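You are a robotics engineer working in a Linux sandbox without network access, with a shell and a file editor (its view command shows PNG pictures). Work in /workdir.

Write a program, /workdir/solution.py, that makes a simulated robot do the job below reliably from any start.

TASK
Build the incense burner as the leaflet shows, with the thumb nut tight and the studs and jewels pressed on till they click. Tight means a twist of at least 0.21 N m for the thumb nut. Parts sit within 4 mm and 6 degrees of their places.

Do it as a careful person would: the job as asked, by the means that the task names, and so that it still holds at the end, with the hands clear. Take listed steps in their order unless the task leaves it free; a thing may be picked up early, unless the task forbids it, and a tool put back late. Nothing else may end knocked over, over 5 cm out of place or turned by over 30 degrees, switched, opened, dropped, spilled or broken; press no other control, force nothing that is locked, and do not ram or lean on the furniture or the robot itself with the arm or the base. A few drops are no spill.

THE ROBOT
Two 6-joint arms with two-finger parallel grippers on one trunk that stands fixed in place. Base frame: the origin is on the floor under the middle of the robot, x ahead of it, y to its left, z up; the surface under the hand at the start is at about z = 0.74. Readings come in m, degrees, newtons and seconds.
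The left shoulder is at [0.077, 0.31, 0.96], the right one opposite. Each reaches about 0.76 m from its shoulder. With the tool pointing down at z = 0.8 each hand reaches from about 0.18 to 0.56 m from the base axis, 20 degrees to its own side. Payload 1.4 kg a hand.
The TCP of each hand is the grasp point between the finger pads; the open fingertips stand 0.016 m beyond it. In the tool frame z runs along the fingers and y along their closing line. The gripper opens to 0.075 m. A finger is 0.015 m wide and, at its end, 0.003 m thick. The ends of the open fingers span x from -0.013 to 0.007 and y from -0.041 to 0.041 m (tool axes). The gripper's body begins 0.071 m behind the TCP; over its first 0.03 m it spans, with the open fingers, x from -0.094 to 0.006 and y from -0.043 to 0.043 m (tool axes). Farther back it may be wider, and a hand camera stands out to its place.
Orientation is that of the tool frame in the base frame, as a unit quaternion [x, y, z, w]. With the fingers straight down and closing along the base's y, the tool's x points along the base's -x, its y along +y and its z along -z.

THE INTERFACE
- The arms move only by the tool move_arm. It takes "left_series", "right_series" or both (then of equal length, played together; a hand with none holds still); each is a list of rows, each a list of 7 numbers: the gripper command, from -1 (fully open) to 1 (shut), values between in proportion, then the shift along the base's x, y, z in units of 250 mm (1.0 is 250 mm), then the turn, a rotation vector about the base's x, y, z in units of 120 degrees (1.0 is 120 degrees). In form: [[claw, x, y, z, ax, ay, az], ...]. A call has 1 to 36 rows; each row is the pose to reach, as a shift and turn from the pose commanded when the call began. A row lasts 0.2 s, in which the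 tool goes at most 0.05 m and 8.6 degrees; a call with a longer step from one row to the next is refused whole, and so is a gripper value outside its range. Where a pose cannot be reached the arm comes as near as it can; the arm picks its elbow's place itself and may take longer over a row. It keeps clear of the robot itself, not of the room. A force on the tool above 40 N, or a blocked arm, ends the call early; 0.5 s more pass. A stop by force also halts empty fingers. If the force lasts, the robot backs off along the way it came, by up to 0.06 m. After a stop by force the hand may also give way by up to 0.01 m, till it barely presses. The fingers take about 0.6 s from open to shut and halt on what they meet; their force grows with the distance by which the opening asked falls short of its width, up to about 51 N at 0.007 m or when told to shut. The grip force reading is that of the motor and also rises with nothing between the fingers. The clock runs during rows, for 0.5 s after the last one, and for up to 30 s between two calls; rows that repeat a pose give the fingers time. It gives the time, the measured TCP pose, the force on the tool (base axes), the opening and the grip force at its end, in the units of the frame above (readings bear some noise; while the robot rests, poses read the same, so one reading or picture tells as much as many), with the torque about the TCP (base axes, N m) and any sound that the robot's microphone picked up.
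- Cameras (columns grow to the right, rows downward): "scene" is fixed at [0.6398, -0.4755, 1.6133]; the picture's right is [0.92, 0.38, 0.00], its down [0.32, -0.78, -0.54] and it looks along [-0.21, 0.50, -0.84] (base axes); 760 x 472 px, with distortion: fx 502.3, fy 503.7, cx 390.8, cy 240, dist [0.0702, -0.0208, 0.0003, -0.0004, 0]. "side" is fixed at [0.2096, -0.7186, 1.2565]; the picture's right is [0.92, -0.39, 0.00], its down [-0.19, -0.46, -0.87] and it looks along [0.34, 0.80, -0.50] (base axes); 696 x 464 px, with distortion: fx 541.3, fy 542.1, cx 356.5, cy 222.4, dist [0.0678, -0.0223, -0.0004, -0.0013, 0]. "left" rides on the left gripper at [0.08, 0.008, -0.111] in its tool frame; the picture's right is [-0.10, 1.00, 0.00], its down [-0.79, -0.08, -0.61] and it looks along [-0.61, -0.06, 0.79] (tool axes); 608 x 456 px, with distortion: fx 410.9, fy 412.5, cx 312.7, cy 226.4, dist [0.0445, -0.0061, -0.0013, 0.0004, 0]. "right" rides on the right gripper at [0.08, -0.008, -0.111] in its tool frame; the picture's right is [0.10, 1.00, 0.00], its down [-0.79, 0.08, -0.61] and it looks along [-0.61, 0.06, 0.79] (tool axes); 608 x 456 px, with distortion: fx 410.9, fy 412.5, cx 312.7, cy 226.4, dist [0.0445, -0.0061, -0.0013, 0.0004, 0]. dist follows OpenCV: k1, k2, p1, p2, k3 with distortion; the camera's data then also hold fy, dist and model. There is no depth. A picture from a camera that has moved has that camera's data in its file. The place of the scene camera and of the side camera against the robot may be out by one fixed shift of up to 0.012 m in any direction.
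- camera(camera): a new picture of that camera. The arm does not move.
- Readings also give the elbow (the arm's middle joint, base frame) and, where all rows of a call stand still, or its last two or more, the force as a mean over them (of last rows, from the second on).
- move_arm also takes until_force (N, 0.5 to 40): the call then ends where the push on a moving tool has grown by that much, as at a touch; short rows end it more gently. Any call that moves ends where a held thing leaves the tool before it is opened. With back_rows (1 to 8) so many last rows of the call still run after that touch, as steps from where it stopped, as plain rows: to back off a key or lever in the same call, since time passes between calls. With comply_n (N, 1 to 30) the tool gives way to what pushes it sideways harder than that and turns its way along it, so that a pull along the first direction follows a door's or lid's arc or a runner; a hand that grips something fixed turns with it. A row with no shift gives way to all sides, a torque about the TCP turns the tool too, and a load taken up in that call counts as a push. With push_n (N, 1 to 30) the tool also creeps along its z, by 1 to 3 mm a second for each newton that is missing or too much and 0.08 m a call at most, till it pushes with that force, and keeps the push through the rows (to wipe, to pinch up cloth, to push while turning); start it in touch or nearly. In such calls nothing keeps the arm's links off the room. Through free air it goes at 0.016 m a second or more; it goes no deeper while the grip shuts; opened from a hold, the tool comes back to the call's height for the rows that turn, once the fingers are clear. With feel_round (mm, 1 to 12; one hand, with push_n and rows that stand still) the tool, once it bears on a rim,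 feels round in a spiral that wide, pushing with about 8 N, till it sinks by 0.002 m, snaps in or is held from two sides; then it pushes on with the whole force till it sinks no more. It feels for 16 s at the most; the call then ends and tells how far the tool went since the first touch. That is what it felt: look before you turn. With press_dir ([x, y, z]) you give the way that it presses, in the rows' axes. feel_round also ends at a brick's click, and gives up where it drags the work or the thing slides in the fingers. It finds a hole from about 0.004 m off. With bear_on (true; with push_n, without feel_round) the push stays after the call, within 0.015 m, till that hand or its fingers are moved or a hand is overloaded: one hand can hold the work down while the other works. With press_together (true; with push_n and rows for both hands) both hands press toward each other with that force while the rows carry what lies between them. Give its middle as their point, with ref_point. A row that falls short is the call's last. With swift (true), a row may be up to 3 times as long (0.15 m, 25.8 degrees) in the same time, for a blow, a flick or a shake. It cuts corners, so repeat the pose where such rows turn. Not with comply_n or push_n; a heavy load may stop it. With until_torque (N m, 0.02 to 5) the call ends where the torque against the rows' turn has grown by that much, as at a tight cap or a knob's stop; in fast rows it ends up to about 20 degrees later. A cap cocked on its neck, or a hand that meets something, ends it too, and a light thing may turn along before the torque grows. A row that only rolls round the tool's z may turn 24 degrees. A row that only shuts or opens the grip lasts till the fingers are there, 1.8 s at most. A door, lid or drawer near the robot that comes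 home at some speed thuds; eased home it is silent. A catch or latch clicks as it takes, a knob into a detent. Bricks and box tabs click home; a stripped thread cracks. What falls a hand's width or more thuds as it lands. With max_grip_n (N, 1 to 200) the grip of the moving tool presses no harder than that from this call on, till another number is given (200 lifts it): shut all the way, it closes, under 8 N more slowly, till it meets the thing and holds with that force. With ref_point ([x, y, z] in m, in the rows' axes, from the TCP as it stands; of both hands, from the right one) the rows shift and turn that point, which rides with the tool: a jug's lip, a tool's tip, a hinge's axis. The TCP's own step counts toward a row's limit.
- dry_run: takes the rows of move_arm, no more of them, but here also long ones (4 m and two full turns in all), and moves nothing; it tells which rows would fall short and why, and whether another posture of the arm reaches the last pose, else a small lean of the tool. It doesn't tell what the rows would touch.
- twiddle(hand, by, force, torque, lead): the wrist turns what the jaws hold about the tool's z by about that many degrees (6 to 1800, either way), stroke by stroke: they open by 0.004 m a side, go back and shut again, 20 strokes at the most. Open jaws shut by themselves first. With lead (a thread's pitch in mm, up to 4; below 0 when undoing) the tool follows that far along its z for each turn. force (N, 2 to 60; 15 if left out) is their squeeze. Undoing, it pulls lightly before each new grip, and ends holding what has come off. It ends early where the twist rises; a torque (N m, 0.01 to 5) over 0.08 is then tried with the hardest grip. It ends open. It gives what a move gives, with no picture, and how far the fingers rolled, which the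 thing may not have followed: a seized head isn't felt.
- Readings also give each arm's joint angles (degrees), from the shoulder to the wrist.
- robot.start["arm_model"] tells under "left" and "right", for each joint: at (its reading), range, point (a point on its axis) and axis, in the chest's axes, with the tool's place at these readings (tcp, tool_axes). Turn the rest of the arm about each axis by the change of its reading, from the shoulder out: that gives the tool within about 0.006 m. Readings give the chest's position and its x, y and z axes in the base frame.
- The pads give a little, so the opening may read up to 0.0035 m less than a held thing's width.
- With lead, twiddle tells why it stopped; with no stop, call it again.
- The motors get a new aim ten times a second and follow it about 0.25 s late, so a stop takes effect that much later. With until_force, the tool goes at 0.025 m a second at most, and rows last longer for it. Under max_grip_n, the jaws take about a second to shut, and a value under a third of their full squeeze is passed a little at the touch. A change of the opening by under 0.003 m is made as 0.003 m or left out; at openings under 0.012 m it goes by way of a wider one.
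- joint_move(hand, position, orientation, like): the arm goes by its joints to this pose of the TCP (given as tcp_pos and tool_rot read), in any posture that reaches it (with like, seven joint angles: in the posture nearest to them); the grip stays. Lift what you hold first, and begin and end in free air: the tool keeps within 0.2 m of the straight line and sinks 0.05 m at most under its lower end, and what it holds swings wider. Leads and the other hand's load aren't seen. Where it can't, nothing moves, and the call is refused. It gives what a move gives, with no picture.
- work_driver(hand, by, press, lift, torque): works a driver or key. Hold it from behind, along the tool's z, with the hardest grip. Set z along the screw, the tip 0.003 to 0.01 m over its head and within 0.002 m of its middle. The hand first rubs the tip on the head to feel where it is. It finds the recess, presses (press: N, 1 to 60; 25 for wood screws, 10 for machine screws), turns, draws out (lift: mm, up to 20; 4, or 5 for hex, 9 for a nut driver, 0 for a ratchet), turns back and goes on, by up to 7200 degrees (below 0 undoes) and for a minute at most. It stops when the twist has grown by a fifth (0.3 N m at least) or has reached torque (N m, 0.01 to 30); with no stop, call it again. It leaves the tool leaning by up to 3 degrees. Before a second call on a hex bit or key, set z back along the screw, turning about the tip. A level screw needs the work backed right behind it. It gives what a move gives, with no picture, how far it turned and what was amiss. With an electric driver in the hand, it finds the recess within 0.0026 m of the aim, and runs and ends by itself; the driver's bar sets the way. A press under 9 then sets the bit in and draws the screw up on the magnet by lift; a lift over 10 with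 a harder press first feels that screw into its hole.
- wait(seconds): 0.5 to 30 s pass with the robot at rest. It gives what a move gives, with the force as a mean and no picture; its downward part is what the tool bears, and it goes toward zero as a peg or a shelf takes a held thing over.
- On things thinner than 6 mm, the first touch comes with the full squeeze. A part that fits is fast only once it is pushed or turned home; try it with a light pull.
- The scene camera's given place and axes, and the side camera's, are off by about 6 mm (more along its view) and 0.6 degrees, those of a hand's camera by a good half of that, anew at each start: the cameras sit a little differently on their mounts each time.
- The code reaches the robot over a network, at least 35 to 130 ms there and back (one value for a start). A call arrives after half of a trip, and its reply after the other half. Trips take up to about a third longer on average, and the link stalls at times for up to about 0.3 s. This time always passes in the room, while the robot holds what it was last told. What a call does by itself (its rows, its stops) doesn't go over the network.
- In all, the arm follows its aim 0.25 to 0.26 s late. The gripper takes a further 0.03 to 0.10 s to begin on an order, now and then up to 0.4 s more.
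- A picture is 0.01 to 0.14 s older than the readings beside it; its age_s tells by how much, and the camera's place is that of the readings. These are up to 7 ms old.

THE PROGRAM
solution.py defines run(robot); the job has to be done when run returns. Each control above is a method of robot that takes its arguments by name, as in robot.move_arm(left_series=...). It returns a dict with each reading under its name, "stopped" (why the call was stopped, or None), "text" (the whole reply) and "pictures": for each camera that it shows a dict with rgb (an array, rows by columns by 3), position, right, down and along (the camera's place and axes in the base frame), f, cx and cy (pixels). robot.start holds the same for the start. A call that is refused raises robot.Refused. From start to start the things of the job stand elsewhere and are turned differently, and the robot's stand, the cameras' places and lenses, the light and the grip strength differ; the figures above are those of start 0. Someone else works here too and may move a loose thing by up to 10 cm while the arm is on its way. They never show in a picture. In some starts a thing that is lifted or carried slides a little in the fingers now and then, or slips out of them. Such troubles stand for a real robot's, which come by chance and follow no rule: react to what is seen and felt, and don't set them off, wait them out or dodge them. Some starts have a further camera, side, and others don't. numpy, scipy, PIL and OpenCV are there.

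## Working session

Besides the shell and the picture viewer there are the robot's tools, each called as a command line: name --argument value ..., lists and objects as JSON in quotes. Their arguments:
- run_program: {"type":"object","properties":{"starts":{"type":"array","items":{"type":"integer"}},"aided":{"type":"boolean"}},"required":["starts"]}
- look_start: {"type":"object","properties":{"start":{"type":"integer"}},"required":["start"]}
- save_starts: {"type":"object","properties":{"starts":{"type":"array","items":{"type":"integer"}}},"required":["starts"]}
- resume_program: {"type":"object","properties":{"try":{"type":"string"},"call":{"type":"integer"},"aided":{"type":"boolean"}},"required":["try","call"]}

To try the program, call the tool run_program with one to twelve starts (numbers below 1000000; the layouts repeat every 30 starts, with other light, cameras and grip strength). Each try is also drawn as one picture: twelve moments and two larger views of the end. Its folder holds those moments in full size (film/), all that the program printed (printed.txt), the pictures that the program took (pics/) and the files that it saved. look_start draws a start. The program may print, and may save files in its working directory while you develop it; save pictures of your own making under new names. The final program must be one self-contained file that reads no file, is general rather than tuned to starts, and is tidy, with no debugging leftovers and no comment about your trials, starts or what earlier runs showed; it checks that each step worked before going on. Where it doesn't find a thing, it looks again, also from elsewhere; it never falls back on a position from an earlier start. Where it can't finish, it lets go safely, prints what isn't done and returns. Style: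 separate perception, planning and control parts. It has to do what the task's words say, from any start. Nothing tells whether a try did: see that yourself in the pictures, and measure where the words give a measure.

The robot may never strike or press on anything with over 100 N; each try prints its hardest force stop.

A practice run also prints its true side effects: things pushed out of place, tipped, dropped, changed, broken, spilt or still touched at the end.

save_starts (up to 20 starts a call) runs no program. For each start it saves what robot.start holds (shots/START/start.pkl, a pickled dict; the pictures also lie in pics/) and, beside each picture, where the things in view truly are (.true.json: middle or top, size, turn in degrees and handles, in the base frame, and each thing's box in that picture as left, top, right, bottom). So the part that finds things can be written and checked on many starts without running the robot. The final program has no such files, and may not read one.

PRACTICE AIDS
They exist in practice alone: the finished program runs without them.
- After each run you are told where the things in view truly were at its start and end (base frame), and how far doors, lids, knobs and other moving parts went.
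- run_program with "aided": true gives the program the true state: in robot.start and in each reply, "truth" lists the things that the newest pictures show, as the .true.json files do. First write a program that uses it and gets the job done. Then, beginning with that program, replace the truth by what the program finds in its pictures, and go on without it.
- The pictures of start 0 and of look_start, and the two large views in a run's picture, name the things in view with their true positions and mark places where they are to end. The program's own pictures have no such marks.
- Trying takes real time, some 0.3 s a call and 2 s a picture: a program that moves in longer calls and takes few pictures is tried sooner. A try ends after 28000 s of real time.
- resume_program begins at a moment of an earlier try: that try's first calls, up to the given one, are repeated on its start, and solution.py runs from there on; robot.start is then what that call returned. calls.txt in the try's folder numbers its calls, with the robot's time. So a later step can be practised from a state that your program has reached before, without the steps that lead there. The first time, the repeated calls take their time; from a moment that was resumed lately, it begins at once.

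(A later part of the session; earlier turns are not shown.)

```bash
cd /workdir && cat src/l_*.py src/m_*.py
```

```text
# =============================================================================
# Control: looking, picking, passing and laying down
# =============================================================================

SURVEY_VIEWS = [(0.16, 0, 0.98), (0.36, 0, 0.97), (0.36, 35, 0.97), (0.22, 55, 0.98)]  # reach, turn inward, height


class Load:
    """What a hand holds, how, and at which reading of its gap."""

    def __init__(self, thing, grasp, gap):
        self.thing, self.gap, self.planned = thing, gap, grasp

    @property
    def grasp(self):
        grasp = self.planned.spun(np.eye(4))
        grasp.tool = inverse(self.thing.local)
        return grasp


class Skills:
    def __init__(self, robot):
        self.world = World()
        self.arms = Arms(robot, self.world)
        self.planner = Planner(self.world, Room(self.world))
        self.loads = {}
        self.ways_out = {}  # for a hand that is at work: the way it came, where from, and with what gap
        self.lost_at = np.array([0.4, 0.0, TABLE_Z])

    def free_sides(self):
        return [side for side in SIDES if side not in self.loads]

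    def go(self, side, joints):
        route = plan_route(self.planner.obstacles(side, other_joints=None), joints)
        if route is None:
            raise Setback(f'there is no clear way for the {side} arm')
        self.arms.follow(side, route)

    def go_to(self, side, pose):
        self.go(side, self.arms.joints_for(side, pose))

    def park(self, side):
        if joint_distance(self.world.hands[side].joints, PARKED) > 0.04:
            self.go(side, PARKED)

    def come_to(self, side, tool, lift, gap):
        """Goes to where the straight way to a pose begins."""
        self.go_to(side, moved(tool, lift))
        self.ways_out[side] = unit(lift), tool[:3, 3] + lift, gap

    def back_off(self, side):
        hand, (away, start, gap) = self.world.hands[side], self.ways_out[side]
        if side not in self.loads and self.arms.gap_asked[side] != gap:
            self.arms.set_gap(side, gap)
        for _ in range(4):
            height = (start - hand.pose[:3, 3]) @ away
            poses = [moved(hand.pose, away * height * share) for share in (1, 0.7, 0.4)]
            poses = [pose for pose in poses if hand.joints_for(pose) is not None]
            if height < 10 * MM or not poses:
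                break
            self.arms.nudge(side, poses[0])
        del self.ways_out[side]

    def survey(self):
        world, arms = self.world, self.arms
        shots = {name: arms.picture(name, data) for name, data in arms.robot.start['pictures'].items()}
        for side in SIDES:
            first = shots.pop(side)
            arms.gap_asked[side] = 35 * MM
            arms.follow(side, [PARKED])
            second = arms.picture(side)
            world.add_camera(first, find_mount([(p, p.finger_gap) for p in (first, second)], first.mount))
            arms.set_gap(side, 5 * MM)
        for name, picture in shots.items():
            world.add_camera(picture)
        self.scan('scene')
        for side, sign in SIDES.items():
            for reach, inward, height in SURVEY_VIEWS:
                pose = shift(*arm_base(side)[:2], height) @ turn_z(-sign * inward) @ shift(reach) @ tool_attitude(0, 0)
                arms.follow(side, [solve_joints(side, pose, -10)])
                self.scan(side)
            arms.follow(side, [PARKED])
        self.planner.room = Room(world)
        world.foot = world.named('foot')[0]

    def scan(self, name):
        picture = self.arms.picture(name)
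        self.world.detect(picture)
        self.world.map_table(picture)

    def view(self, point):
        """Brings a free hand's camera near a point; gives that hand, or None."""
        option = self.planner.viewpoint(point, self.free_sides())
        if not option:
            return None
        self.park(OTHER[option.side])
        self.arms.gap_asked[option.side] = FULL_GAP
        self.go_to(option.side, option.tool)
        return option.side

    def search(self, name):
        """Looks over the table, from where something was last lost outward, until a part of this kind shows."""
        world = self.world
        points = [p for p in world.cells[6::14, 4::18].reshape(-1, 3) if self.planner.room.holds(p[0] - 0.05, p[1], -0.1)]
        for point in [self.lost_at] + sorted(points, key=lambda p: norm(p - self.lost_at)):
            side = self.view(point)
            if side is not None:
                self.scan(side)
            if any(world.is_loose(thing) and thing.evidence > 2 for thing in world.named(name)):
                return
        raise Setback(f'no further {name} is to be seen')

    def look(self, side, *things):
        picture = self.arms.picture(side)
        return [self.world.track(picture, thing) for thing in things]

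    def lose(self, thing):
        self.lost_at = np.append(thing.middle[:2], TABLE_Z)
        if thing is self.world.foot:
            self.world.lay(thing, thing.pose, 20, 15)
        else:
            self.world.forget(thing)

    def confirm(self, side, thing):
        """Makes sure that a thing is where it should be; if not, books what the picture shows instead."""
        world, picture = self.world, self.arms.picture(side)
        if not any([world.track(picture, each) for each in world.riders(thing) if each is thing or each.shape.period]):
            if thing is world.foot:
                world.find_foot(picture) or world.find_foot(self.arms.picture('scene'))
            elif world.is_loose(thing):
                self.lose(thing)
                world.detect(picture)
            raise Setback(f'the {thing.name} is not where it was')
        return picture

    def take(self, side, thing, grasp, lift):
        """Brings the open fingers round a thing and shuts them."""
        arms, hand, away = self.arms, self.world.hands[side], unit(lift)
        arms.gap_asked[side] = grasp.opened(14 * MM)
        self.come_to(side, thing.pose @ grasp.tool, lift, arms.gap_asked[side])
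        self.confirm(side, thing)
        arms.nudge(side, moved(thing.pose @ grasp.tool, away * 10 * MM))
        self.confirm(side, thing)
        arms.settle(side, moved(thing.pose @ grasp.tool, away * 10 * MM), away, 3 * MM, 8 * MM)
        arms.settle(side, thing.pose @ grasp.tool, away, 1.8 * MM, 1 * MM)
        if norm((thing.pose @ grasp.tool - hand.pose)[:3, 3]) > 5 * MM:
            raise Setback(f'the fingers do not get round the {thing.name}')
        arms.set_gap(side, FULL_GAP if grasp.inside else 0.0)
        if abs(hand.gap - grasp.width) > 4 * MM or hand.gap < 1.2 * MM:
            raise Setback(f'the {thing.name} is not in the fingers')
        self.world.seize(thing, hand, grasp.tool)
        self.loads[side] = Load(thing, grasp, hand.gap)

    def pick(self, side, thing, grasp):
        self.park(OTHER[side])
        self.take(side, thing, grasp, along_pads(thing.pose @ grasp.tool, UP) * pick_rise(thing))
        self.look(side, thing)
        self.back_off(side)
        self.look(side, thing)

    def let_go(self, side, onto):
        self.world.belief.attach(self.loads.pop(side).thing, onto)
        self.back_off(side)

    def pass_over(self, side, meeting):
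        load, taker = self.loads[side], OTHER[side]
        thing = load.thing
        self.go_to(side, meeting.giving)
        self.look(side, thing)
        self.take(taker, thing, meeting.grasp, thing.pose[:3, :3] @ meeting.grasp.away * HOVER)
        away = thing.pose[:3, :3] @ load.planned.away
        self.ways_out[side] = away, self.world.hands[side].pose[:3, 3] + away * HOVER, load.planned.opened(6 * MM)
        del self.loads[side], self.ways_out[taker]
        self.back_off(side)
        self.look(taker, thing)
        self.park(side)

    def lay_down(self, side, setting):
        load = self.loads[side]
        self.come_to(side, setting.tool, setting.lift, load.grasp.opened(10 * MM))
        goal = setting.tool @ load.thing.local
        self.look(side, load.thing)
        for height in (4 * MM, -3 * MM):
            self.arms.nudge(side, moved(goal @ load.grasp.tool, UP * height))
        self.let_go(side, None)
        self.world.lay(load.thing, load.thing.pose, 3, 3)
        self.confirm(side, load.thing)

    def recover(self):
        """After a setback: books what has slipped out of the fingers, and brings the hands into free air."""
        for side, load in list(self.loads.items()):
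            if abs(self.world.hands[side].gap - load.gap) > min(0.6 * load.gap, 5 * MM):
                del self.loads[side]
                self.world.fallen.add(load.thing.name)
                self.lose(load.thing)
        for side in list(self.ways_out):
            self.back_off(side)


# =============================================================================
# Control: fitting a part on its seat
# =============================================================================


class Fitting:
    """Sets a held part on its seat: aims by eye, feels for the way in, and lowers it."""

    ATTEMPTS = 8
    AIM = 0.6 * MM

    def __init__(self, skills, side, seat, setting):
        self.skills, self.side, self.seat, self.setting = skills, side, seat, setting
        self.world, self.arms = skills.world, skills.arms
        self.load = skills.loads[side]
        self.thing = self.load.thing

    def tool_at(self, height, beside=0.0):
        return self.seat.pose @ shift(0, beside, height) @ self.setting.spin @ self.load.grasp.tool

    @property
    def height(self):
        return self.seat.error(self.thing)[2]

    def look(self):
        self.world.track(self.skills.confirm(self.side, self.world.foot), self.thing)

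    def hover(self, above_gate, tolerance, beside=0.0):
        self.arms.settle(self.side, self.tool_at(self.seat.gate + above_gate, beside), self.seat.away, tolerance, 1.8 * MM)

    def sink(self, depth):
        self.arms.glide(self.side, moved(self.arms.aim[self.side], -self.seat.away * depth), 4)
        self.world.touched(self.side)

    def rub(self, width, rows=24):
        """Swings the aim across the seat's axis, ever wider and in ever new directions."""
        aim, first = self.arms.aim[self.side], self.skills.planner.random.uniform(0, 360)
        swings = [(self.seat.pose @ turn_z(first + 17 * row))[:3, 0] * width * (0.4 + 0.6 * row / rows)
                  * math.sin(row * math.pi / 2) for row in range(1, rows + 1)]
        self.arms.send(self.side, [moved(aim, swing) for swing in swings])

    def bears_on_gate(self):
        """Books that the part rests beside its way in, which tells how deep it lies in the fingers."""
        sight = np.append(unit(self.thing.local[:3, 3] - self.world.cameras[self.side].local[:3, 3]), np.zeros(3))
        self.world.belief.loosen(self.thing, np.outer(sight, sight) * (2 * MM) ** 2)
        self.world.rests_at(self.thing, self.seat.base, self.seat.local @ shift(z=self.seat.gate))

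    def is_in(self):
        return self.height < self.seat.gate - min(5 * MM, 0.3 * self.seat.gate)

    def enter(self):
        for attempt in range(self.ATTEMPTS):
            self.hover(5 * MM, 2.5 * MM)
            self.look()
            self.hover(3 * MM, self.AIM)
            self.sink(9 * MM)
            if not self.is_in():
                self.rub((4 + attempt % 3) * MM)
            self.sink(9 * MM)
            self.look()
            if self.is_in():
                return
            self.bears_on_gate()
            self.sink(-18 * MM)
        raise Setback(f'the {self.thing.name} does not find its way in')

    def drive_home(self):
        if self.height > 12 * MM:
            self.arms.nudge(self.side, self.tool_at(6 * MM))
            self.world.touched(self.side)
            self.look()
        for attempt in range(4):
            if self.height > 0.8 * MM:
                self.arms.nudge(self.side, self.tool_at(-3 * MM))
                self.world.touched(self.side)
                self.look()
            if self.height < 2 * MM:
                return
            self.rub(4 * MM, 12)
        raise Setback(f'the {self.thing.name} does not go down')

    def run(self):
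        self.skills.come_to(self.side, self.setting.tool, self.setting.lift, self.load.grasp.opened(8 * MM))
        self.look()
        self.enter()
        self.drive_home()
        self.skills.let_go(self.side, self.seat.base)


class FineFitting(Fitting):
    """For small parts: first touches down beside the way in, to learn how the part lies in the fingers."""

    BESIDE = 5 * MM

    def enter(self):
        self.hover(4 * MM, 1.2 * MM, self.BESIDE)
        self.sink(14 * MM)
        self.look()
        self.bears_on_gate()
        self.sink(-15 * MM)
        super().enter()


class PressFitting(FineFitting):
    """Presses a stud or a jewel on till it clicks."""

    FORCES = (14, 21, 27, 32)
    STEEPEST_PUSH = 16  # from the vertical; a flatter push would slide the foot

    def drive_home(self):
        arms, away = self.arms, self.seat.away
        push = -(turn_z(heading(away)) @ turn_y(min(angle_between(away, UP), self.STEEPEST_PUSH)))[:3, 2]
        rest, clicks = moved(arms.aim[self.side], away * (13 * MM - self.seat.gate)), arms.clicks
        for force in self.FORCES:
            if arms.clicks == clicks:
                arms.glide(self.side, arms.leaning(self.side, rest, push * force, self.seat.pose[:3, 3]), 4, 2)
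        arms.glide(self.side, rest, 4)
        self.world.touched(self.side)
        self.look()
        if arms.clicks == clicks:
            raise Setback(f'the {self.thing.name} has not clicked')


class ScrewFitting(FineFitting):
    """Sets the thumb nut on the rod and turns it until the thread has it."""

    def enter(self):
        self.arms.turn(self.side, self.seat.pose, Tightening.HALF_STROKE)
        self.setting.spin = SHAPES['nut'].alike(np.eye(4), inverse(self.seat.pose) @ self.thing.pose)
        self.look()
        super().enter()

    def drive_home(self):
        self.arms.turn(self.side, self.seat.pose, -2 * Tightening.HALF_STROKE)
        self.sink(-6 * MM)


class Tightening:
    """Runs the thumb nut down stroke by stroke and tightens it, bearing on it so that the foot stays put."""

    HALF_STROKE = 90
    STROKES = 24
    SEATING_TWIST, FINAL_TWIST = 0.12, 0.36
    RUNNING_PUSH, FINAL_PUSH = 6.0, 18.0

    def __init__(self, skills, nut, seat):
        self.skills, self.world, self.arms, self.nut, self.seat = skills, skills.world, skills.arms, nut, seat
        planner, self.grasp = skills.planner, GRASPS['nut'][0]
        self.station = cheapest(planner.station(planner.obstacles(side, [nut]), seat, self.grasp, 10 * MM).then(0, side=side)
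                                for side in SIDES)
        if not self.station:
            raise Setback('no hand reaches the nut')
        self.side = self.station.side

    @property
    def twist(self):
        return self.arms.reply[f'{self.side}_wrist_torque'][2]

    def grip(self):
        """Winds the open hand back and takes hold of the nut; gives the aim at which it pushes nowhere."""
        arms, side, nut, hand = self.arms, self.side, self.nut, self.world.hands[self.side]
        arms.turn(side, self.seat.pose, self.HALF_STROKE + hand.joints[5])
        self.world.touched(side)
        self.world.belief.loosen(nut, np.diag(spread([0, 0, 0.6], 0) ** 2))
        self.world.track(self.skills.confirm(side, self.world.foot), nut)
        upright = self.seat.pose @ shift(z=self.seat.error(nut)[2])
        tool = nut.shape.alike(upright, hand.pose @ inverse(self.grasp.tool)) @ self.grasp.tool
        arms.settle(side, tool, UP, 1.5 * MM, 1.8 * MM)
        arms.set_gap(side, 0.0)
        return arms.aim[side]

    def bear(self, force):
        self.arms.glide(self.side, self.arms.leaning(self.side, self.arms.aim[self.side], -UP * force, self.nut.middle), 3, 2)

    def stroke(self):
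        """Tells whether the nut met its seat."""
        self.bear(self.RUNNING_PUSH)
        try:
            self.arms.turn(self.side, self.seat.pose, -2 * self.HALF_STROKE, until_torque=self.SEATING_TWIST)
        except Setback:
            return True
        self.bear(-self.RUNNING_PUSH)
        return False

    def run(self):
        arms, side, opened = self.arms, self.side, self.grasp.opened(12 * MM)
        arms.gap_asked[side] = opened
        self.skills.come_to(side, self.station.tool, self.station.lift, opened)
        for _ in range(self.STROKES):
            self.grip()
            seated = self.stroke()
            arms.set_gap(side, opened)
            if seated:
                break
```

```bash
cd /workdir && cat src/n_*.py dev/hooks.py dev/xlib.py dev/x4.py dev/build.sh dev/lg.sh dev/ed.py dev/v.py dev/load.py
```

```text
# =============================================================================
# The job
# =============================================================================

ROD_TOP, THREAD_TOP = 143.5, 164


class Step:
    """A line of the leaflet: parts of one kind go to these places on another part."""

    def __init__(self, name, base, places, rise, gate, fitting=Fitting):
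        self.name, self.base, self.places, self.fitting = name, base, places, fitting
        self.rise, self.gate = rise * MM, gate * MM


def on_rod(name, height, top=ROD_TOP, fitting=Fitting):
    return Step(name, 'foot', [at_mm(0, 0, height)], THREAD_TOP + 14 - height, top - height, fitting)


LEAFLET = [
    Step('stud', 'foot', [q @ STUD_SEAT for q in QUARTERS], 25, 10, PressFitting),
    Step('jewel', 'foot', [q @ JEWEL_SEAT for q in QUARTERS], 22, 5.7, PressFitting),
    on_rod('band', 44), on_rod('bead', 54), on_rod('band', 86), on_rod('neck', 96), on_rod('capital', 120),
    on_rod('washer', 146, THREAD_TOP), on_rod('nut', 152, THREAD_TOP),
    Step('body', 'capital', [at_mm(0, 0, 10)], 50, 16),
    Step('liner', 'body', [at_mm(0, 0, 54.6)], 58, 10),
    Step('grate', 'liner', [at_mm(0, 0, 1.5)], 55, 10),
    Step('lid', 'liner', [at_mm(0, 0, 28.4)], 30, 7.6),
]


class Job:
    MOVES_PER_PART = 20

    def __init__(self, robot):
        self.skills = Skills(robot)
        self.world, self.planner = self.skills.world, self.skills.planner
        self.site = None

    def picks(self, thing):
        return [pick for pick in self.planner.picks(thing) if pick.side in self.skills.free_sides()]

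    def bring(self, side, seats):
        """Gets a held part into a hand that reaches one of the seats; gives that hand, the seat and the setting."""
        skills, planner = self.skills, self.planner
        load = skills.loads[side]
        setting = cheapest(planner.setting(load.thing, side, load.grasp, seat).then(0, seat=seat) for seat in seats)
        if setting:
            return setting.then(0, side=side)
        meeting = cheapest(planner.meeting(load.thing, side, load.grasp, seat) for seat in seats[:4])
        if not meeting:
            return Option()
        skills.pass_over(side, meeting)
        load = skills.loads[OTHER[side]]
        return cheapest(planner.setting(load.thing, OTHER[side], load.grasp, seat).then(0, seat=seat, side=OTHER[side])
                        for seat in seats)

    def put_aside(self, side, seats=()):
        thing = self.skills.loads[side].thing
        keep_clear = [] if self.site is None else [Thing(self.world.foot.shape, self.site)]
        setting = (self.bring(side, seats)
                   or self.bring(side, self.planner.table_seats(thing, self.planner.free_spots(thing, [side], keep_clear))))
        if not setting:
            raise Setback(f'there is no room to put the {thing.name} down')
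        self.skills.lay_down(setting.side, setting)

    def move(self, option, what):
        if not option:
            raise Setback(f'the {what} cannot be taken')
        self.skills.pick(option.side, option.thing, option.grasp)
        if option.seat.base is None:
            self.put_aside(option.side, [option.seat])

    def place_foot(self, spins=None):
        """Stands the foot where both arms can work on it, once the parts that lie there are out of the way."""
        planner, foot = self.planner, self.world.foot
        site = planner.site(foot)
        if not site:
            raise Setback('there is no room for the foot')
        self.site = site.pose
        for thing in site.in_the_way:
            picks = self.picks(thing)
            spots = planner.free_spots(thing, [cheapest(picks).side] if picks else SIDES, [Thing(foot.shape, site.pose)], 3)
            self.move(cheapest(planner.carry(picks, seat) for seat in planner.table_seats(thing, spots)), thing.name)
        seat = Seat('foot', None, foot.shape.alike(site.pose, foot.pose), 2 * HOVER, spins=spins)
        self.move(planner.carry(self.picks(foot), seat), 'foot')

    def turn_foot(self, seats):
        foot = self.world.foot
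        standing, spins = foot.local, []
        for spin in QUARTERS[1:]:
            foot.local = standing @ spin
            spins += [spin] if any(map(self.planner.reaches, seats)) else []
        foot.local = standing
        self.place_foot(spins)

    def fetch(self, name, seats):
        planner = self.planner
        things = [thing for thing in self.world.named(name) if self.world.is_loose(thing)]
        if not things:
            return self.skills.search(name)
        picks = min(map(self.picks, things), key=lambda each: cheapest(each).cost)
        if not picks:
            self.skills.lose(things[0])
            return self.skills.search(name)
        option = cheapest(planner.straight(picks, seat) for seat in seats)
        if option.cost > 2 * STRAINED:
            option = planner.relay(picks[0].thing, picks, seats[0]) or option
        return self.move(option, name)

    def advance(self, step, seats):
        """Makes the next move toward filling one of the seats; gives the seat once it is filled."""
        skills = self.skills
        for side, load in list(skills.loads.items()):
            if load.thing.name != step.name:
                self.put_aside(side)
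        if self.site is None or norm((self.world.foot.pose - self.site)[:3, 3]) > 0.03:
            self.place_foot()
        handy = list(filter(self.planner.reaches, seats))
        if not handy and len(step.places) > 1:
            return self.turn_foot(seats)
        if not skills.loads:
            self.fetch(step.name, handy or seats)
        for side in list(skills.loads):
            setting = self.bring(side, handy or seats)
            if not setting:
                return self.put_aside(side)
            thing = skills.loads[setting.side].thing
            step.fitting(skills, setting.side, setting.seat, setting).run()
            self.check(setting.side, thing, setting.seat)
            return setting.seat
        return None

    def check(self, side, thing, seat):
        self.world.belief.reset(thing, seat.base, thing.shape.alike(seat.local, thing.local),
                                np.diag(spread([1.5, 1.5, 1], [0.5, 0.5, 3]) ** 2))
        self.skills.look(side, self.world.foot, thing)

    def fill(self, step, seats):
        setback, self.planner.unrest = None, 0.0
        for _ in range(self.MOVES_PER_PART):
            try:
                self.skills.recover()
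                seat = self.advance(step, seats)
                if seat is not None:
                    return seat
            except Setback as error:
                setback = error
                self.planner.unrest += 0.4
        raise Setback(f'the {step.name} could not be fitted: {setback}')

    def build(self, steps):
        for step in steps:
            base = self.world.named(step.base)[0]
            seats = [Seat(step.name, base, place, step.rise, step.gate) for place in step.places]
            while seats:
                seats.remove(self.fill(step, seats))

# ---------------------------------------------------------------- dev hooks
import pickle,time,sys,traceback,io
np.set_printoptions(precision=1,suppress=True,linewidth=220)
_LOG=open('log.txt','w',buffering=1)
_S=dict(call=0,pic=0,moves=[])
def log(*a): print('[%d]'%_S['call'],*a,file=_LOG)
def say(*a): log('##',*a)
class _Robot:
    def __init__(s,r): s._r=r;s.start=r.start;s.Refused=r.Refused
    def __getattr__(s,n):
        f=getattr(s._r,n)
        def g(**k):
            r=f(**k);_S['call']+=1
            if n!='camera':
                extra=[l for l in r['text'].split('\n') if l and 'allow' not in l and not l.startswith(('t:','left_','right_','chest','stops so'))]
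                if extra or r['stopped']: log('   TEXT',n,r['stopped'],extra)
            if 't' in r: _S['t']=r['t']
            if 'truth' in r: _S['truth']=r['truth']
            return r
        return g
def _wrap(cls,name):
    def deco(f):
        old=getattr(cls,name);setattr(cls,name,lambda s,*a,**k:f(old,s,*a,**k))
    return deco
def mmdeg(t): return np.r_[t[:3]/MM,np.degrees(t[3:])]
@_wrap(Arms,'send')
def _(old,s,side,aims,**k):
    a0,r0=s.aim[side],s.read[side]
    try: old(s,side,aims,**k)
    finally: _S['moves'].append((side,a0,r0,aims[-1],s.read[side],len(aims),sys._getframe(2).f_code.co_name,s.reply[side+'_force']))
@_wrap(Arms,'nudge')
def _(old,s,side,pose,*a,**k):
    e0=mmdeg(twist_between(pose,s.world.hands[side].pose));old(s,side,pose,*a,**k)
    log('      nudge',side[0],e0[:3],'->',mmdeg(twist_between(pose,s.world.hands[side].pose)),'F',s.reply[side+'_force'])
@_wrap(Setback,'__init__')
def _(old,s,*a): old(s,*a);say('SETBACK',*a)
def _trace(cls,name,pre=None,post=None):
    @_wrap(cls,name)
    def _(old,s,*a,**k):
        if pre: pre(s,*a,**k)
        r=old(s,*a,**k)
        if post: post(s,*a,**k)
        return r
def _at(tag): return lambda s,*a:log('   ',tag,s.thing.name,'AT',mmdeg(s.seat.error(s.thing))-[0,0,s.seat.gate/MM*(tag not in('home',)),0,0,0],'F',s.arms.reply[s.side+'_force'])
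for _n in ('look','hover','sink','rub','bears_on_gate'): _trace(Fitting,_n,None,_at(_n))
def _tilt(g): return round(math.degrees(math.atan2(-g.tool[:3,0]@g.away,-g.tool[:3,2]@g.away)))
_trace(Fitting,'run',lambda s:say('fit',s.thing.name,s.side,'cost %.1f'%s.setting.cost,'tilt',_tilt(s.load.grasp),s.world.hands[s.side].joints_for(s.setting.tool).round()))
_trace(Job,'check',None,lambda s,side,t,seat:say('DONE',t.name,mmdeg(seat.error(t)),'cpu %.0f'%time.process_time()))
_trace(Job,'move',lambda s,o,w:o and say('move',w,o.side,'cost %.1f'%o.cost,'tilt',_tilt(o.grasp),(o.thing.middle/MM).round(),'to',(o.seat.pose[:3,3]/MM).round(),'passes' if o.passes else ''))
_trace(Job,'fill',lambda s,step,seats:checkpoint((s,LEAFLET.index(step),seats),step.name))
_trace(Skills,'pass_over',lambda s,side,m:say('pass cost %.1f'%m.cost,(m.giving[:3,3]/MM).round()))
_trace(Skills,'search',lambda s,n:say('search',n))
_trace(Skills,'survey',None,lambda s:say('survey',[(t.name,round(float(t.evidence))) for t in s.world.things if t.evidence<8],s.world.missing()))
_trace(Arms,'leaning',lambda s,side,aim,f,p:log('     lean',f,'F now',s.reply[side+'_force']))
@_wrap(Arms,'set_gap')
def _(old,s,side,gap,**k):
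    old(s,side,gap,**k);log('     gap',side[0],'%.1f -> %.1f'%(gap/MM,s.world.hands[side].gap/MM),s.reply[side+'_grasp_force'])
@_wrap(Arms,'picture')
def _(old,s,*a,**k):
    p=old(s,*a,**k);p.call=_S['call'];return p
def overlay(p,fit,name):
    pix=fit.outline.pixels;c=(pix.min(0)+pix.max(0))/2;r=max((pix.max(0)-pix.min(0)).max()/2+12,45)
    sc=160/r;M=np.array([[sc,0,160-c[0]*sc],[0,sc,160-c[1]*sc]])
    im=cv2.warpAffine((255*(np.clip(p.rgb[...,::-1],0,255)/255.)**.7).astype(np.uint8),M,(320,320),flags=cv2.INTER_CUBIC)
    for u,ok in zip(pix*sc+M[:,2],(np.abs(fit.misses)<1)&(fit.weights>.4)): cv2.circle(im,(int(u[0]*16),int(u[1]*16)),10,(0,255,0) if ok else (0,0,255),-1,cv2.LINE_AA,4)
    if p.name in SIDES: im=im[::-1,::-1].copy()
    cv2.putText(im,'%d %s %s %.2f s%.1f'%(p.call,p.name[0],name,fit.support,fit.surprise),(2,12),0,.45,(0,255,255),1)
    os.makedirs('ov',exist_ok=True);cv2.imwrite('ov/%04d_%s.jpg'%(p.call,name),im)
@_wrap(World,'fit')
def _(old,s,p,t,*a,**k):
    fit=old(s,p,t,*a,**k)
    if fit is None: log('    fit',p.name,t.name,None)
    else:
        pose=t.shape.alike(s.cameras[p.name].pose@fit.pose,t.pose)
        log('    fit',p.name,t.name,'n%d sup %.2f surprise %.1f'%(fit.count,fit.support,fit.surprise),mmdeg(twist_between(t.pose,pose)));overlay(p,fit,t.name)
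    return fit
class _P(pickle.Pickler):
    def persistent_id(s,o):
        if isinstance(o,Shape): return ('shape',o.name)
        if isinstance(o,_Robot): return ('robot',0)
        if isinstance(o,type) and globals().get(o.__name__) is o: return ('class',o.__name__)
def checkpoint(obj,tag):
    os.makedirs('cp',exist_ok=True)
    with open('cp/%04d_%s_t%.1f.pkl'%(_S['call'],tag,_S.get('t',0)),'wb') as f: _P(f).dump((obj,_S['call']))
def restore(path,robot=None):
    class U(pickle.Unpickler):
        def persistent_load(s,i): return SHAPES[i[1]] if i[0]=='shape' else robot if i[0]=='robot' else globals()[i[1]]
    obj,_S['call']=U(open(path,'rb')).load();return obj
def run(robot):
    try: experiment(_Robot(robot))
    except Exception: log(traceback.format_exc());print('crashed')
    log('cpu %.0f'%time.process_time());pickle.dump(_S['moves'],open('moves.pkl','wb'))
def resume(robot):
    import glob
    for d in sorted(glob.glob('/workdir/runs/*/cp'),reverse=True):
        for f in glob.glob(d+'/*.pkl'):
            if abs(float(f[:-4].split('_t')[-1] if '_t' in os.path.basename(f) else -9)-robot.start['t'])<3:
                try: o=restore(f,robot)
                except Exception: continue
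                A=o[0].skills.arms
                if all(norm(A.read[h][:3,3]-robot.start[h+'_tcp_pos'])<.004 for h in SIDES):
                    log('resumed',f);A._book(robot.start);return o
    raise Exception('no checkpoint at %s'%robot.start['t'])
def go_on(robot,last=99,first=0):
    if robot.start['t']>1:
        job,i,seats=resume(robot)
        for s in seats: s.rise,s.gate=LEAFLET[i].rise,LEAFLET[i].gate
        while seats: seats.remove(job.fill(LEAFLET[i],seats))
        first=i+1
    else:
        job=Job(robot);job.skills.survey()
    job.build(LEAFLET[first:last]);return job
def experiment(robot):
    job=go_on(robot,8,2);st=LEAFLET[8]
    checkpoint((job,8,[Seat(st.name,job.world.foot,st.places[0],st.rise,st.gate)]),'nut')
#!/bin/sh
cd /workdir && cat src/*.py dev/hooks.py "$@" > solution.py && python -m py_compile solution.py
#!/bin/bash
# lg.sh run from to [exclude regex]
awk -v a=$2 -v b=$3 'match($0,/^\[[0-9]+\]/){n=substr($0,2,RLENGTH-2)+0} n>=a&&n<=b' /workdir/runs/$1/log.txt | grep -v "allow a turn\|~~\|\^^" | grep -v "${4:-zzzz}" | tr -s ' ' | sed 's/\[ /[/g;s/ \]/]/g;s/\. / /g;s/\.\]/]/g' | cut -c1-${W:-170} | head -${N:-70}
import glob
def _f(k): return glob.glob(f'/workdir/src/{k}*')[0] if len(k)<3 else '/workdir/'+k
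def sub(k,a,b,n=1):
    f=_f(k);s=open(f).read();assert s.count(a)>=1,(f,a);assert n==0 or s.count(a)==1,('many',f,a);open(f,'w').write(s.replace(a,b))
def span(k,a,b,new):
    f=_f(k);s=open(f).read();i=s.index(a);j=s.index(b,i+1) if b else len(s);open(f,'w').write(s[:i]+new+s[j:])
# usage: v.py cols run:item,item ...   item = CALL (raw picture, rotated upright) | CALL_name (overlay) 
import sys,glob,os,cv2,numpy as np
def raw(run,n):
    d=f'/workdir/runs/{run}';f=glob.glob(f'{d}/raw/{n:04d}_*.jpg')
    if not f:
        calls=[int(l.split()[0]) for l in open(d+'/calls.txt') if 'camera' in l]
        fs=[f for f in sorted(glob.glob(d+'/pics/*.png')) if not os.path.basename(f).startswith('000')];f=[fs[calls.index(n)-len(calls)]]
    im=cv2.imread(f[0]);im=(255*(im/255.)**.75).astype(np.uint8)
    if 'left' in f[0] or 'right' in f[0]: im=im[::-1,::-1].copy()
    s=float(os.environ.get('H',320))/im.shape[0];im=cv2.resize(im,None,fx=s,fy=s,interpolation=cv2.INTER_AREA)
    cv2.putText(im,f'{run} {n}',(3,14),0,.5,(0,255,255),1);return im
ims=[]
for a in sys.argv[2:]:
    run,items=a.split(':');run=os.path.basename(glob.glob(f'/workdir/runs/{run.replace("s","_start")}')[0])
    for it in items.split(','):
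        if '_' in it:
            n,name=it.split('_');ims+=[cv2.imread(f) for f in sorted(glob.glob(f'/workdir/runs/{run}/ov/{int(n):04d}_{name}*.jpg'))[:1]]
        else:
            try: ims.append(raw(run,int(it)))
            except Exception as e: print('no',it)
cols=int(sys.argv[1]);h=max(i.shape[0] for i in ims)
rows=[np.hstack([cv2.copyMakeBorder(i,0,h-i.shape[0],0,0,0) for i in ims[k:k+cols]]) for k in range(0,len(ims),cols)];w=max(r.shape[1] for r in rows)
cv2.imwrite('/workdir/dev/v.png',np.vstack([cv2.copyMakeBorder(r,0,0,0,w-r.shape[1],0) for r in rows]))
import glob,pickle,time,sys
for f in sorted(glob.glob('/workdir/src/*.py')): exec(compile(open(f).read(),f,'exec'))
np.set_printoptions(precision=2,suppress=True,linewidth=200)
def entries(run):
    for t,c,r,l in pickle.load(open(f'/workdir/runs/{run}/log.pkl','rb')):
        p=Picture(c,r['pictures'][c]);p.raw=r['pictures'][c]['rgb'];p.tag=t;p.l=l;p.run=run
        if c in SIDES:
            p.tool=pose_from_reading(l[c+'_tcp_pos'],l[c+'_tool_rot']);p.q=joints_from_reading(c,l[c+'_joint angles'])
            p.mask_fingers(inverse(p.tool)@p.nominal,l[c+'_finger_gap'])
        yield p
def draw(p,pix,sc=3,pad=12,size=None,cols=None):
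    lo=np.maximum(pix.min(0)-pad,0).astype(int);hi=np.minimum(pix.max(0)+pad,[p.width,p.height]).astype(int)
    if size: sc=size/max(hi-lo)
    im=(255*(np.clip(p.rgb[lo[1]:hi[1],lo[0]:hi[0],::-1],0,255)/255.)**.65).astype(np.uint8)
    im=cv2.resize(im,None,fx=sc,fy=sc,interpolation=cv2.INTER_CUBIC)
    for i,u in enumerate((pix-lo+.5)*sc-.5): cv2.circle(im,(int(u[0]*16),int(u[1]*16)),14,(0,255,0) if cols is None or cols[i] else (0,0,255),-1,cv2.LINE_AA,4)
    return im
def sheet(ims,cols,out='/workdir/dev/v.png'):
    h=max(i.shape[0] for i in ims); w=max(i.shape[1] for i in ims)
    ims=[cv2.copyMakeBorder(i,0,h-i.shape[0],0,w-i.shape[1],0) for i in ims]
    while len(ims)%cols: ims.append(np.zeros_like(ims[0]))
    cv2.imwrite(out,np.vstack([np.hstack(ims[i:i+cols]) for i in range(0,len(ims),cols)]))
def label(im,t): cv2.putText(im,t,(2,12),0,.42,(0,255,255),1);return im
RUNS6=['006_start%d'%s for s in (0,1,3,7,9,17,21,44)]
exec(open('/workdir/dev/dims.py').read())
def viewer(p,shape):
    def at(T):
        m=shape.outline(inverse(T)[:3,3]);k=p.shows(apply(T,m[0]));return [c[k] for c in m]
    return at
def true_pose(t):
    n=NAMES[t['name']];c=t['centre']
    return shift(c[0],c[1],c[2]-t['size'][2]/2 if abs(c[2]-t['size'][2]/2-.74)>.002 else .74)@turn_z(t['yaw'])
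def cam_prior(p,cam,T,sd=spread(4,2.5),own=spread(1,1)):
    L=lever(T[:3,3]-p.tool[:3,3]);C=L@np.diag(sd**2)@L.T+np.diag(own**2);A=twist_axes(cam[:3,:3].T);return A@C@A.T
def restore(path):
    class U(pickle.Unpickler):
        def persistent_load(s,i): return SHAPES[i[1]] if i[0]=='shape' else None if i[0]=='robot' else globals()[i[1]]
    return U(open(glob.glob(path)[0],'rb')).load()[0]
```

View /workdir/start0/pics/000_side.png

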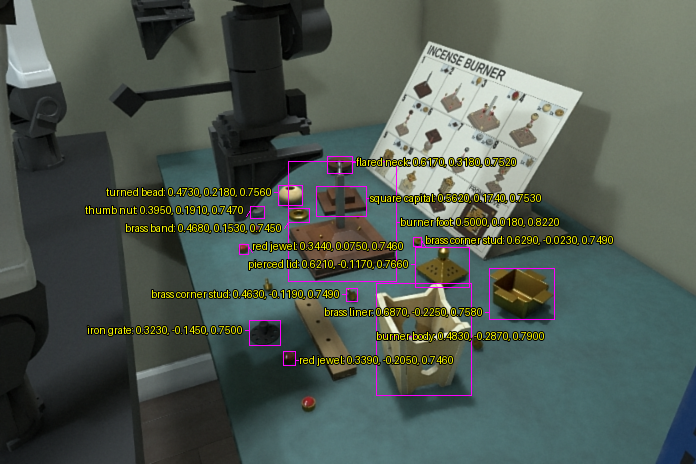

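```bash
cd /workdir && ls runs | tail -30; ls dev/*.png; cat dev/x5.py; python - <<'E'
import json
d=json.load(open('shots/0/pics/'+sorted(__import__('os').listdir('shots/0/pics'))[-1])) if 0 else None
import glob
for f in glob.glob('shots/0/**/*scene*.true.json',recursive=True):
    for t in json.load(open(f)): print(t if isinstance(t,str) else {k:t[k] for k in t if k!='box'})
E
```

```text
003_start0
004_start0
005_start0
006_start0
006_start1
006_start17
006_start21
006_start3
006_start44
006_start7
006_start9
007_start0
007_start1
007_start3
008_start0
009_start0
010_start44
010_start9
011_start44
011_start9
012_start44
013_start9
014_start44
014_start9
015_start44
016_start44
017_start44
018_start44
dev/f_1_open.png
dev/f_1_shut.png
dev/f_3_open.png
dev/f_3_shut.png
dev/m0.png
dev/m1.png
dev/m2.png
dev/m3.png
dev/m4.png
dev/v.png
dev/v0.png
dev/v1.png
dev/v2.png
dev/v_capital.png
dev/v_nut.png
dev/v_stud.png
def _tq(s,side,*a,**k): log('      torque',s.reply[side+'_wrist_torque'][2],'F',s.reply[side+'_force'],'jointlag',solve_joints(side,s.aim[side],-30)-s.world.hands[side].joints,'roll %.0f'%s.world.hands[side].joints[5])
_trace(Arms,'turn',None,_tq)
def experiment(robot):
    job,T=resume(robot);k=job.skills;A=k.arms;w=k.world;side=T.side;cap=w.named('capital')[0]
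    def see():
        w.belief.loosen(w.foot,np.diag(spread([1,1,0],[0,0,4])**2));w.belief.loosen(cap,np.diag(spread([.3,.3,0],[0,0,3])**2));w.belief.loosen(w.hands[side],np.eye(6)*.01**2)
        k.look(side,cap,w.foot);say('foot %.1f cap %.1f'%(heading(w.foot.pose[:3,0]),wrap(heading(cap.local[:3,0]),90)))
    see();T.bear(20);_tq(A,side);see()
    for i in range(27):
        A.turn(side,T.seat.pose,-6.5)
        if i%3==2: see()
time_s
things
```

```bash
cd /workdir && ls runs/018_start44; N=60 W=120 dev/lg.sh 018_start44 0 999 "  fit\|lean"; N=30 W=130 dev/lg.sh 017_start44 370 999 "  fit\|lean\|nudge"
```

```text
calls.txt
film
film.png
log.txt
moves.pkl
ov
pics
printed.txt
solution.py
[403] resumed /workdir/runs/017_start44/cp/0403_nutseated_t647.6.pkl
[404] ## foot 0.8 cap -5.3
[405] torque -0.01 F [-1.5, -0.7, 19.0] jointlag [0 4.4 3.5 0.4 5.4 0.3] roll -90
[406] ## foot 0.7 cap -5.3
[407] torque 0.14 F [-2.0, -0.2, 19.0] jointlag [-0 4.7 3.1 0.6 5.6 1.4] roll -84
[408] torque 0.13 F [-2.6, -0.9, 19.2] jointlag [-0.1 4.6 3.3 0.4 5.7 1.6] roll -78
[409] torque 0.15 F [0.3, -0.8, 20.2] jointlag [-0 4.9 3.1 0.6 5.7 2.3] roll -73
[410] ## foot 0.6 cap -6.1
[411] torque 0.1 F [1.2, -1.9, 20.7] jointlag [-0 4.8 3.2 0.6 5.7 2] roll -66
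[412] torque -0.06 F [0.9, -1.6, 17.9] jointlag [-0.1 4.7 3.2 0.8 5.7 1.2] roll -59
[413] torque 0.11 F [-0.7, 1.2, 18.2] jointlag [-0.2 5.1 2.8 1.2 5.6 2.4] roll -54
[414] ## foot 0.4 cap -6.3
[415] torque 0.14 F [3.0, -2.2, 20.6] jointlag [-0.1 5 3 1.1 5.2 2.6] roll -48
[416] torque 0.22 F [-0.5, -0.9, 18.7] jointlag [-0.1 5 3.1 0.9 5.2 2.7] roll -43
[417] torque 0.2 F [-0.2, -1.7, 19.4] jointlag [-0.1 5.1 3.1 1.2 4.8 3] roll -37
[418] ## foot 0.4 cap -6.2
[419] torque 0.22 F [0.3, -2.6, 20.8] jointlag [-0.2 5.1 3.2 1.1 4.8 2.9] roll -31
[420] torque 0.2 F [2.0, -2.4, 19.5] jointlag [-0.2 5 3.4 1 4.5 3.2] roll -25
[421] torque 0.26 F [1.6, -2.8, 20.3] jointlag [-0.1 5.2 3.3 1.2 4.2 3] roll -19
[422] ## foot 0.9 cap -6.4
[423] torque 0.26 F [0.5, -2.4, 19.1] jointlag [-0 5.4 3.1 1.4 3.9 3.2] roll -14
[424] torque 0.23 F [1.4, -2.6, 19.6] jointlag [0.1 5.4 3.3 1.3 3.6 3] roll -8
[425] torque 0.27 F [0.6, -4.3, 20.2] jointlag [0.1 5.3 3.4 1.3 3.4 3.2] roll -2
[426] ## foot 1.0 cap -6.4
[427] torque 0.27 F [1.2, -4.7, 20.3] jointlag [0.1 5.5 3.1 1.5 3.2 3.3] roll 4
[428] torque 0.25 F [0.4, -4.5, 19.4] jointlag [0.2 5.4 3.3 1.4 3 3.1] roll 10
[429] torque 0.29 F [0.0, -5.3, 21.1] jointlag [0.3 5.2 3.4 1.3 2.8 3.1] roll 16
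[430] ## foot 1.2 cap -6.4
[431] torque 0.25 F [0.5, -2.9, 21.6] jointlag [0.4 5.2 3.5 1.3 2.6 3.4] roll 21
[432] torque 0.32 F [3.4, -5.3, 21.3] jointlag [0.5 5.1 3.4 1.3 2.3 3.4] roll 27
[433] torque 0.67 F [-0.1, -5.1, 21.4] jointlag [0.3 5 3.4 1.4 2.1 4.7] roll 32
[434] ## foot 1.2 cap -6.6
[435] torque 0.7 F [-0.5, -4.7, 22.0] jointlag [0.4 5.2 3.1 0.5 1.3 5.2] roll 37
[436] torque 0.61 F [-1.7, -4.1, 19.0] jointlag [0.3 5.2 2.6 -0.6 0.2 4.9] roll 43
[437] torque 0.65 F [-2.5, -3.0, 19.6] jointlag [0 4.9 2.6 -1.3 -0.5 5.1] roll 49
[438] ## foot 1.2 cap -6.6
[439] torque 0.67 F [-1.7, -0.9, 17.1] jointlag [-0.1 4.8 2.2 -2.3 -1.3 5.4] roll 55
[440] torque 0.65 F [-0.2, -2.5, 17.9] jointlag [-0.1 4.4 2.3 -2.3 -2.8 5.1] roll 62
[441] torque 0.73 F [-0.6, -2.5, 18.8] jointlag [-0.4 4.3 2.1 -2.3 -3.4 5.4] roll 68
[442] ## foot 1.2 cap -6.6
[442] cpu 3
[370] torque [-0.06, 0.24, 0.06] F [1.6, -2.0, 6.0] lag [-2.1 5.5 -13.8 2.3 0.9 -0.2] roll 89
[372] gap l 40.4 -> 39.9 0.0
[374] torque [-0.03, -0.02, -0.02] F [-1.7, 1.8, -0.5] lag [0.8 0.8 -2.1 -0.8 -0.4 0.6] roll -76
[377] gap l 0.0 -> 25.8 58.3
[377] ## nut [-1.3 -1.6 3.1 -0.5 0.2 -0] foot yaw 0.3
[380] torque [0.02, 0.31, 0.05] F [1.1, -2.7, 6.2] lag [-2.2 7 -14.4 2.7 1.2 0.2] roll 90
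[382] gap l 40.4 -> 39.9 0.1
[384] torque [-0.02, -0.01, -0.02] F [0.7, -0.2, 0.3] lag [0.2 0.9 -2 -0.8 -0.2 0.5] roll -76
[387] gap l 0.0 -> 25.8 57.9
[387] ## nut [-1.4 -1.6 2.3 -0.5 0.1 0] foot yaw 0.3
[390] torque [0.07, 0.21, 0.11] F [-0.4, -2.5, 7.1] lag [-1.1 7.5 -13.6 2.8 1.2 -0.4] roll 89
[392] gap l 40.4 -> 40.3 0.0
[394] torque [0.01, 0.01, 0.0] F [1.5, -0.9, 0.7] lag [0.2 0.8 -1.5 -0.7 -0.6 0.5] roll -75
[397] gap l 0.0 -> 25.8 58.1
[397] ## nut [-1.4 -1.6 1.8 -0.4 0.1 0] foot yaw 0.2
[399] TEXT move_arm stopped in row 2 (left hand): the torque grew by the amount asked; the commanded pose is now the measured one 
[399] ## SETBACK the left arm was stopped (stopped in row 2 (left hand): the torque grew by the amount asked; the commanded pose i
[400] gap l 40.4 -> 39.9 0.1
[401] torque [0.01, 0.02, 0.01] F [2.0, -1.3, 0.6] lag [0.2 -0.8 1.4 -0.5 -0.1 -0.3] roll -90
[403] gap l 0.0 -> 27.7 58.3
[403] ## nut [-1.4 -1.7 1.3 -0.4 0.1 -0] foot yaw 1.0
[403] torque [-0.14, -0.29, 0.0] F [0.2, -0.4, 0.1] lag [0.1 -1 1.4 -0.4 -0.2 -0.5] roll -90
[404] torque [-0.05, -0.15, 0.0] F [-1.2, -1.6, 22.8] lag [-17.8 35 -47.9 11.2 5.3 -1] roll -90
[405] torque [-0.1, -0.02, 0.09] F [-1.7, -0.5, 23.3] lag [-17.9 35.3 -47.6 11.3 5.3 -1.8] roll -88
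[406] torque [-0.03, -0.08, 0.11] F [-1.0, -1.6, 23.0] lag [-17.7 35.5 -47.9 11.2 5.1 -2] roll -85
[407] torque [-0.04, -0.05, 0.17] F [-0.3, -0.4, 23.6] lag [-17.5 35.7 -48 11.1 5.2 -2.5] roll -82
[408] torque [-0.07, -0.1, 0.13] F [-0.3, -0.8, 23.4] lag [-17.4 35.8 -47.6 11.3 5.1 -2.4] roll -79
[409] torque [-0.09, -0.14, 0.03] F [0.3, -1.3, 22.3] lag [-17.3 35.8 -47.3 11.4 5 -2.2] roll -76
[410] torque [-0.13, -0.13, 0.01] F [1.3, -2.0, 22.5] lag [-17.2 35.6 -46.5 11.3 5 -1.5] roll -73
[411] torque [-0.26, -0.04, -0.06] F [0.7, -0.3, 22.8] lag [-17.6 35.2 -46 11.4 5 -0.8] roll -69
```

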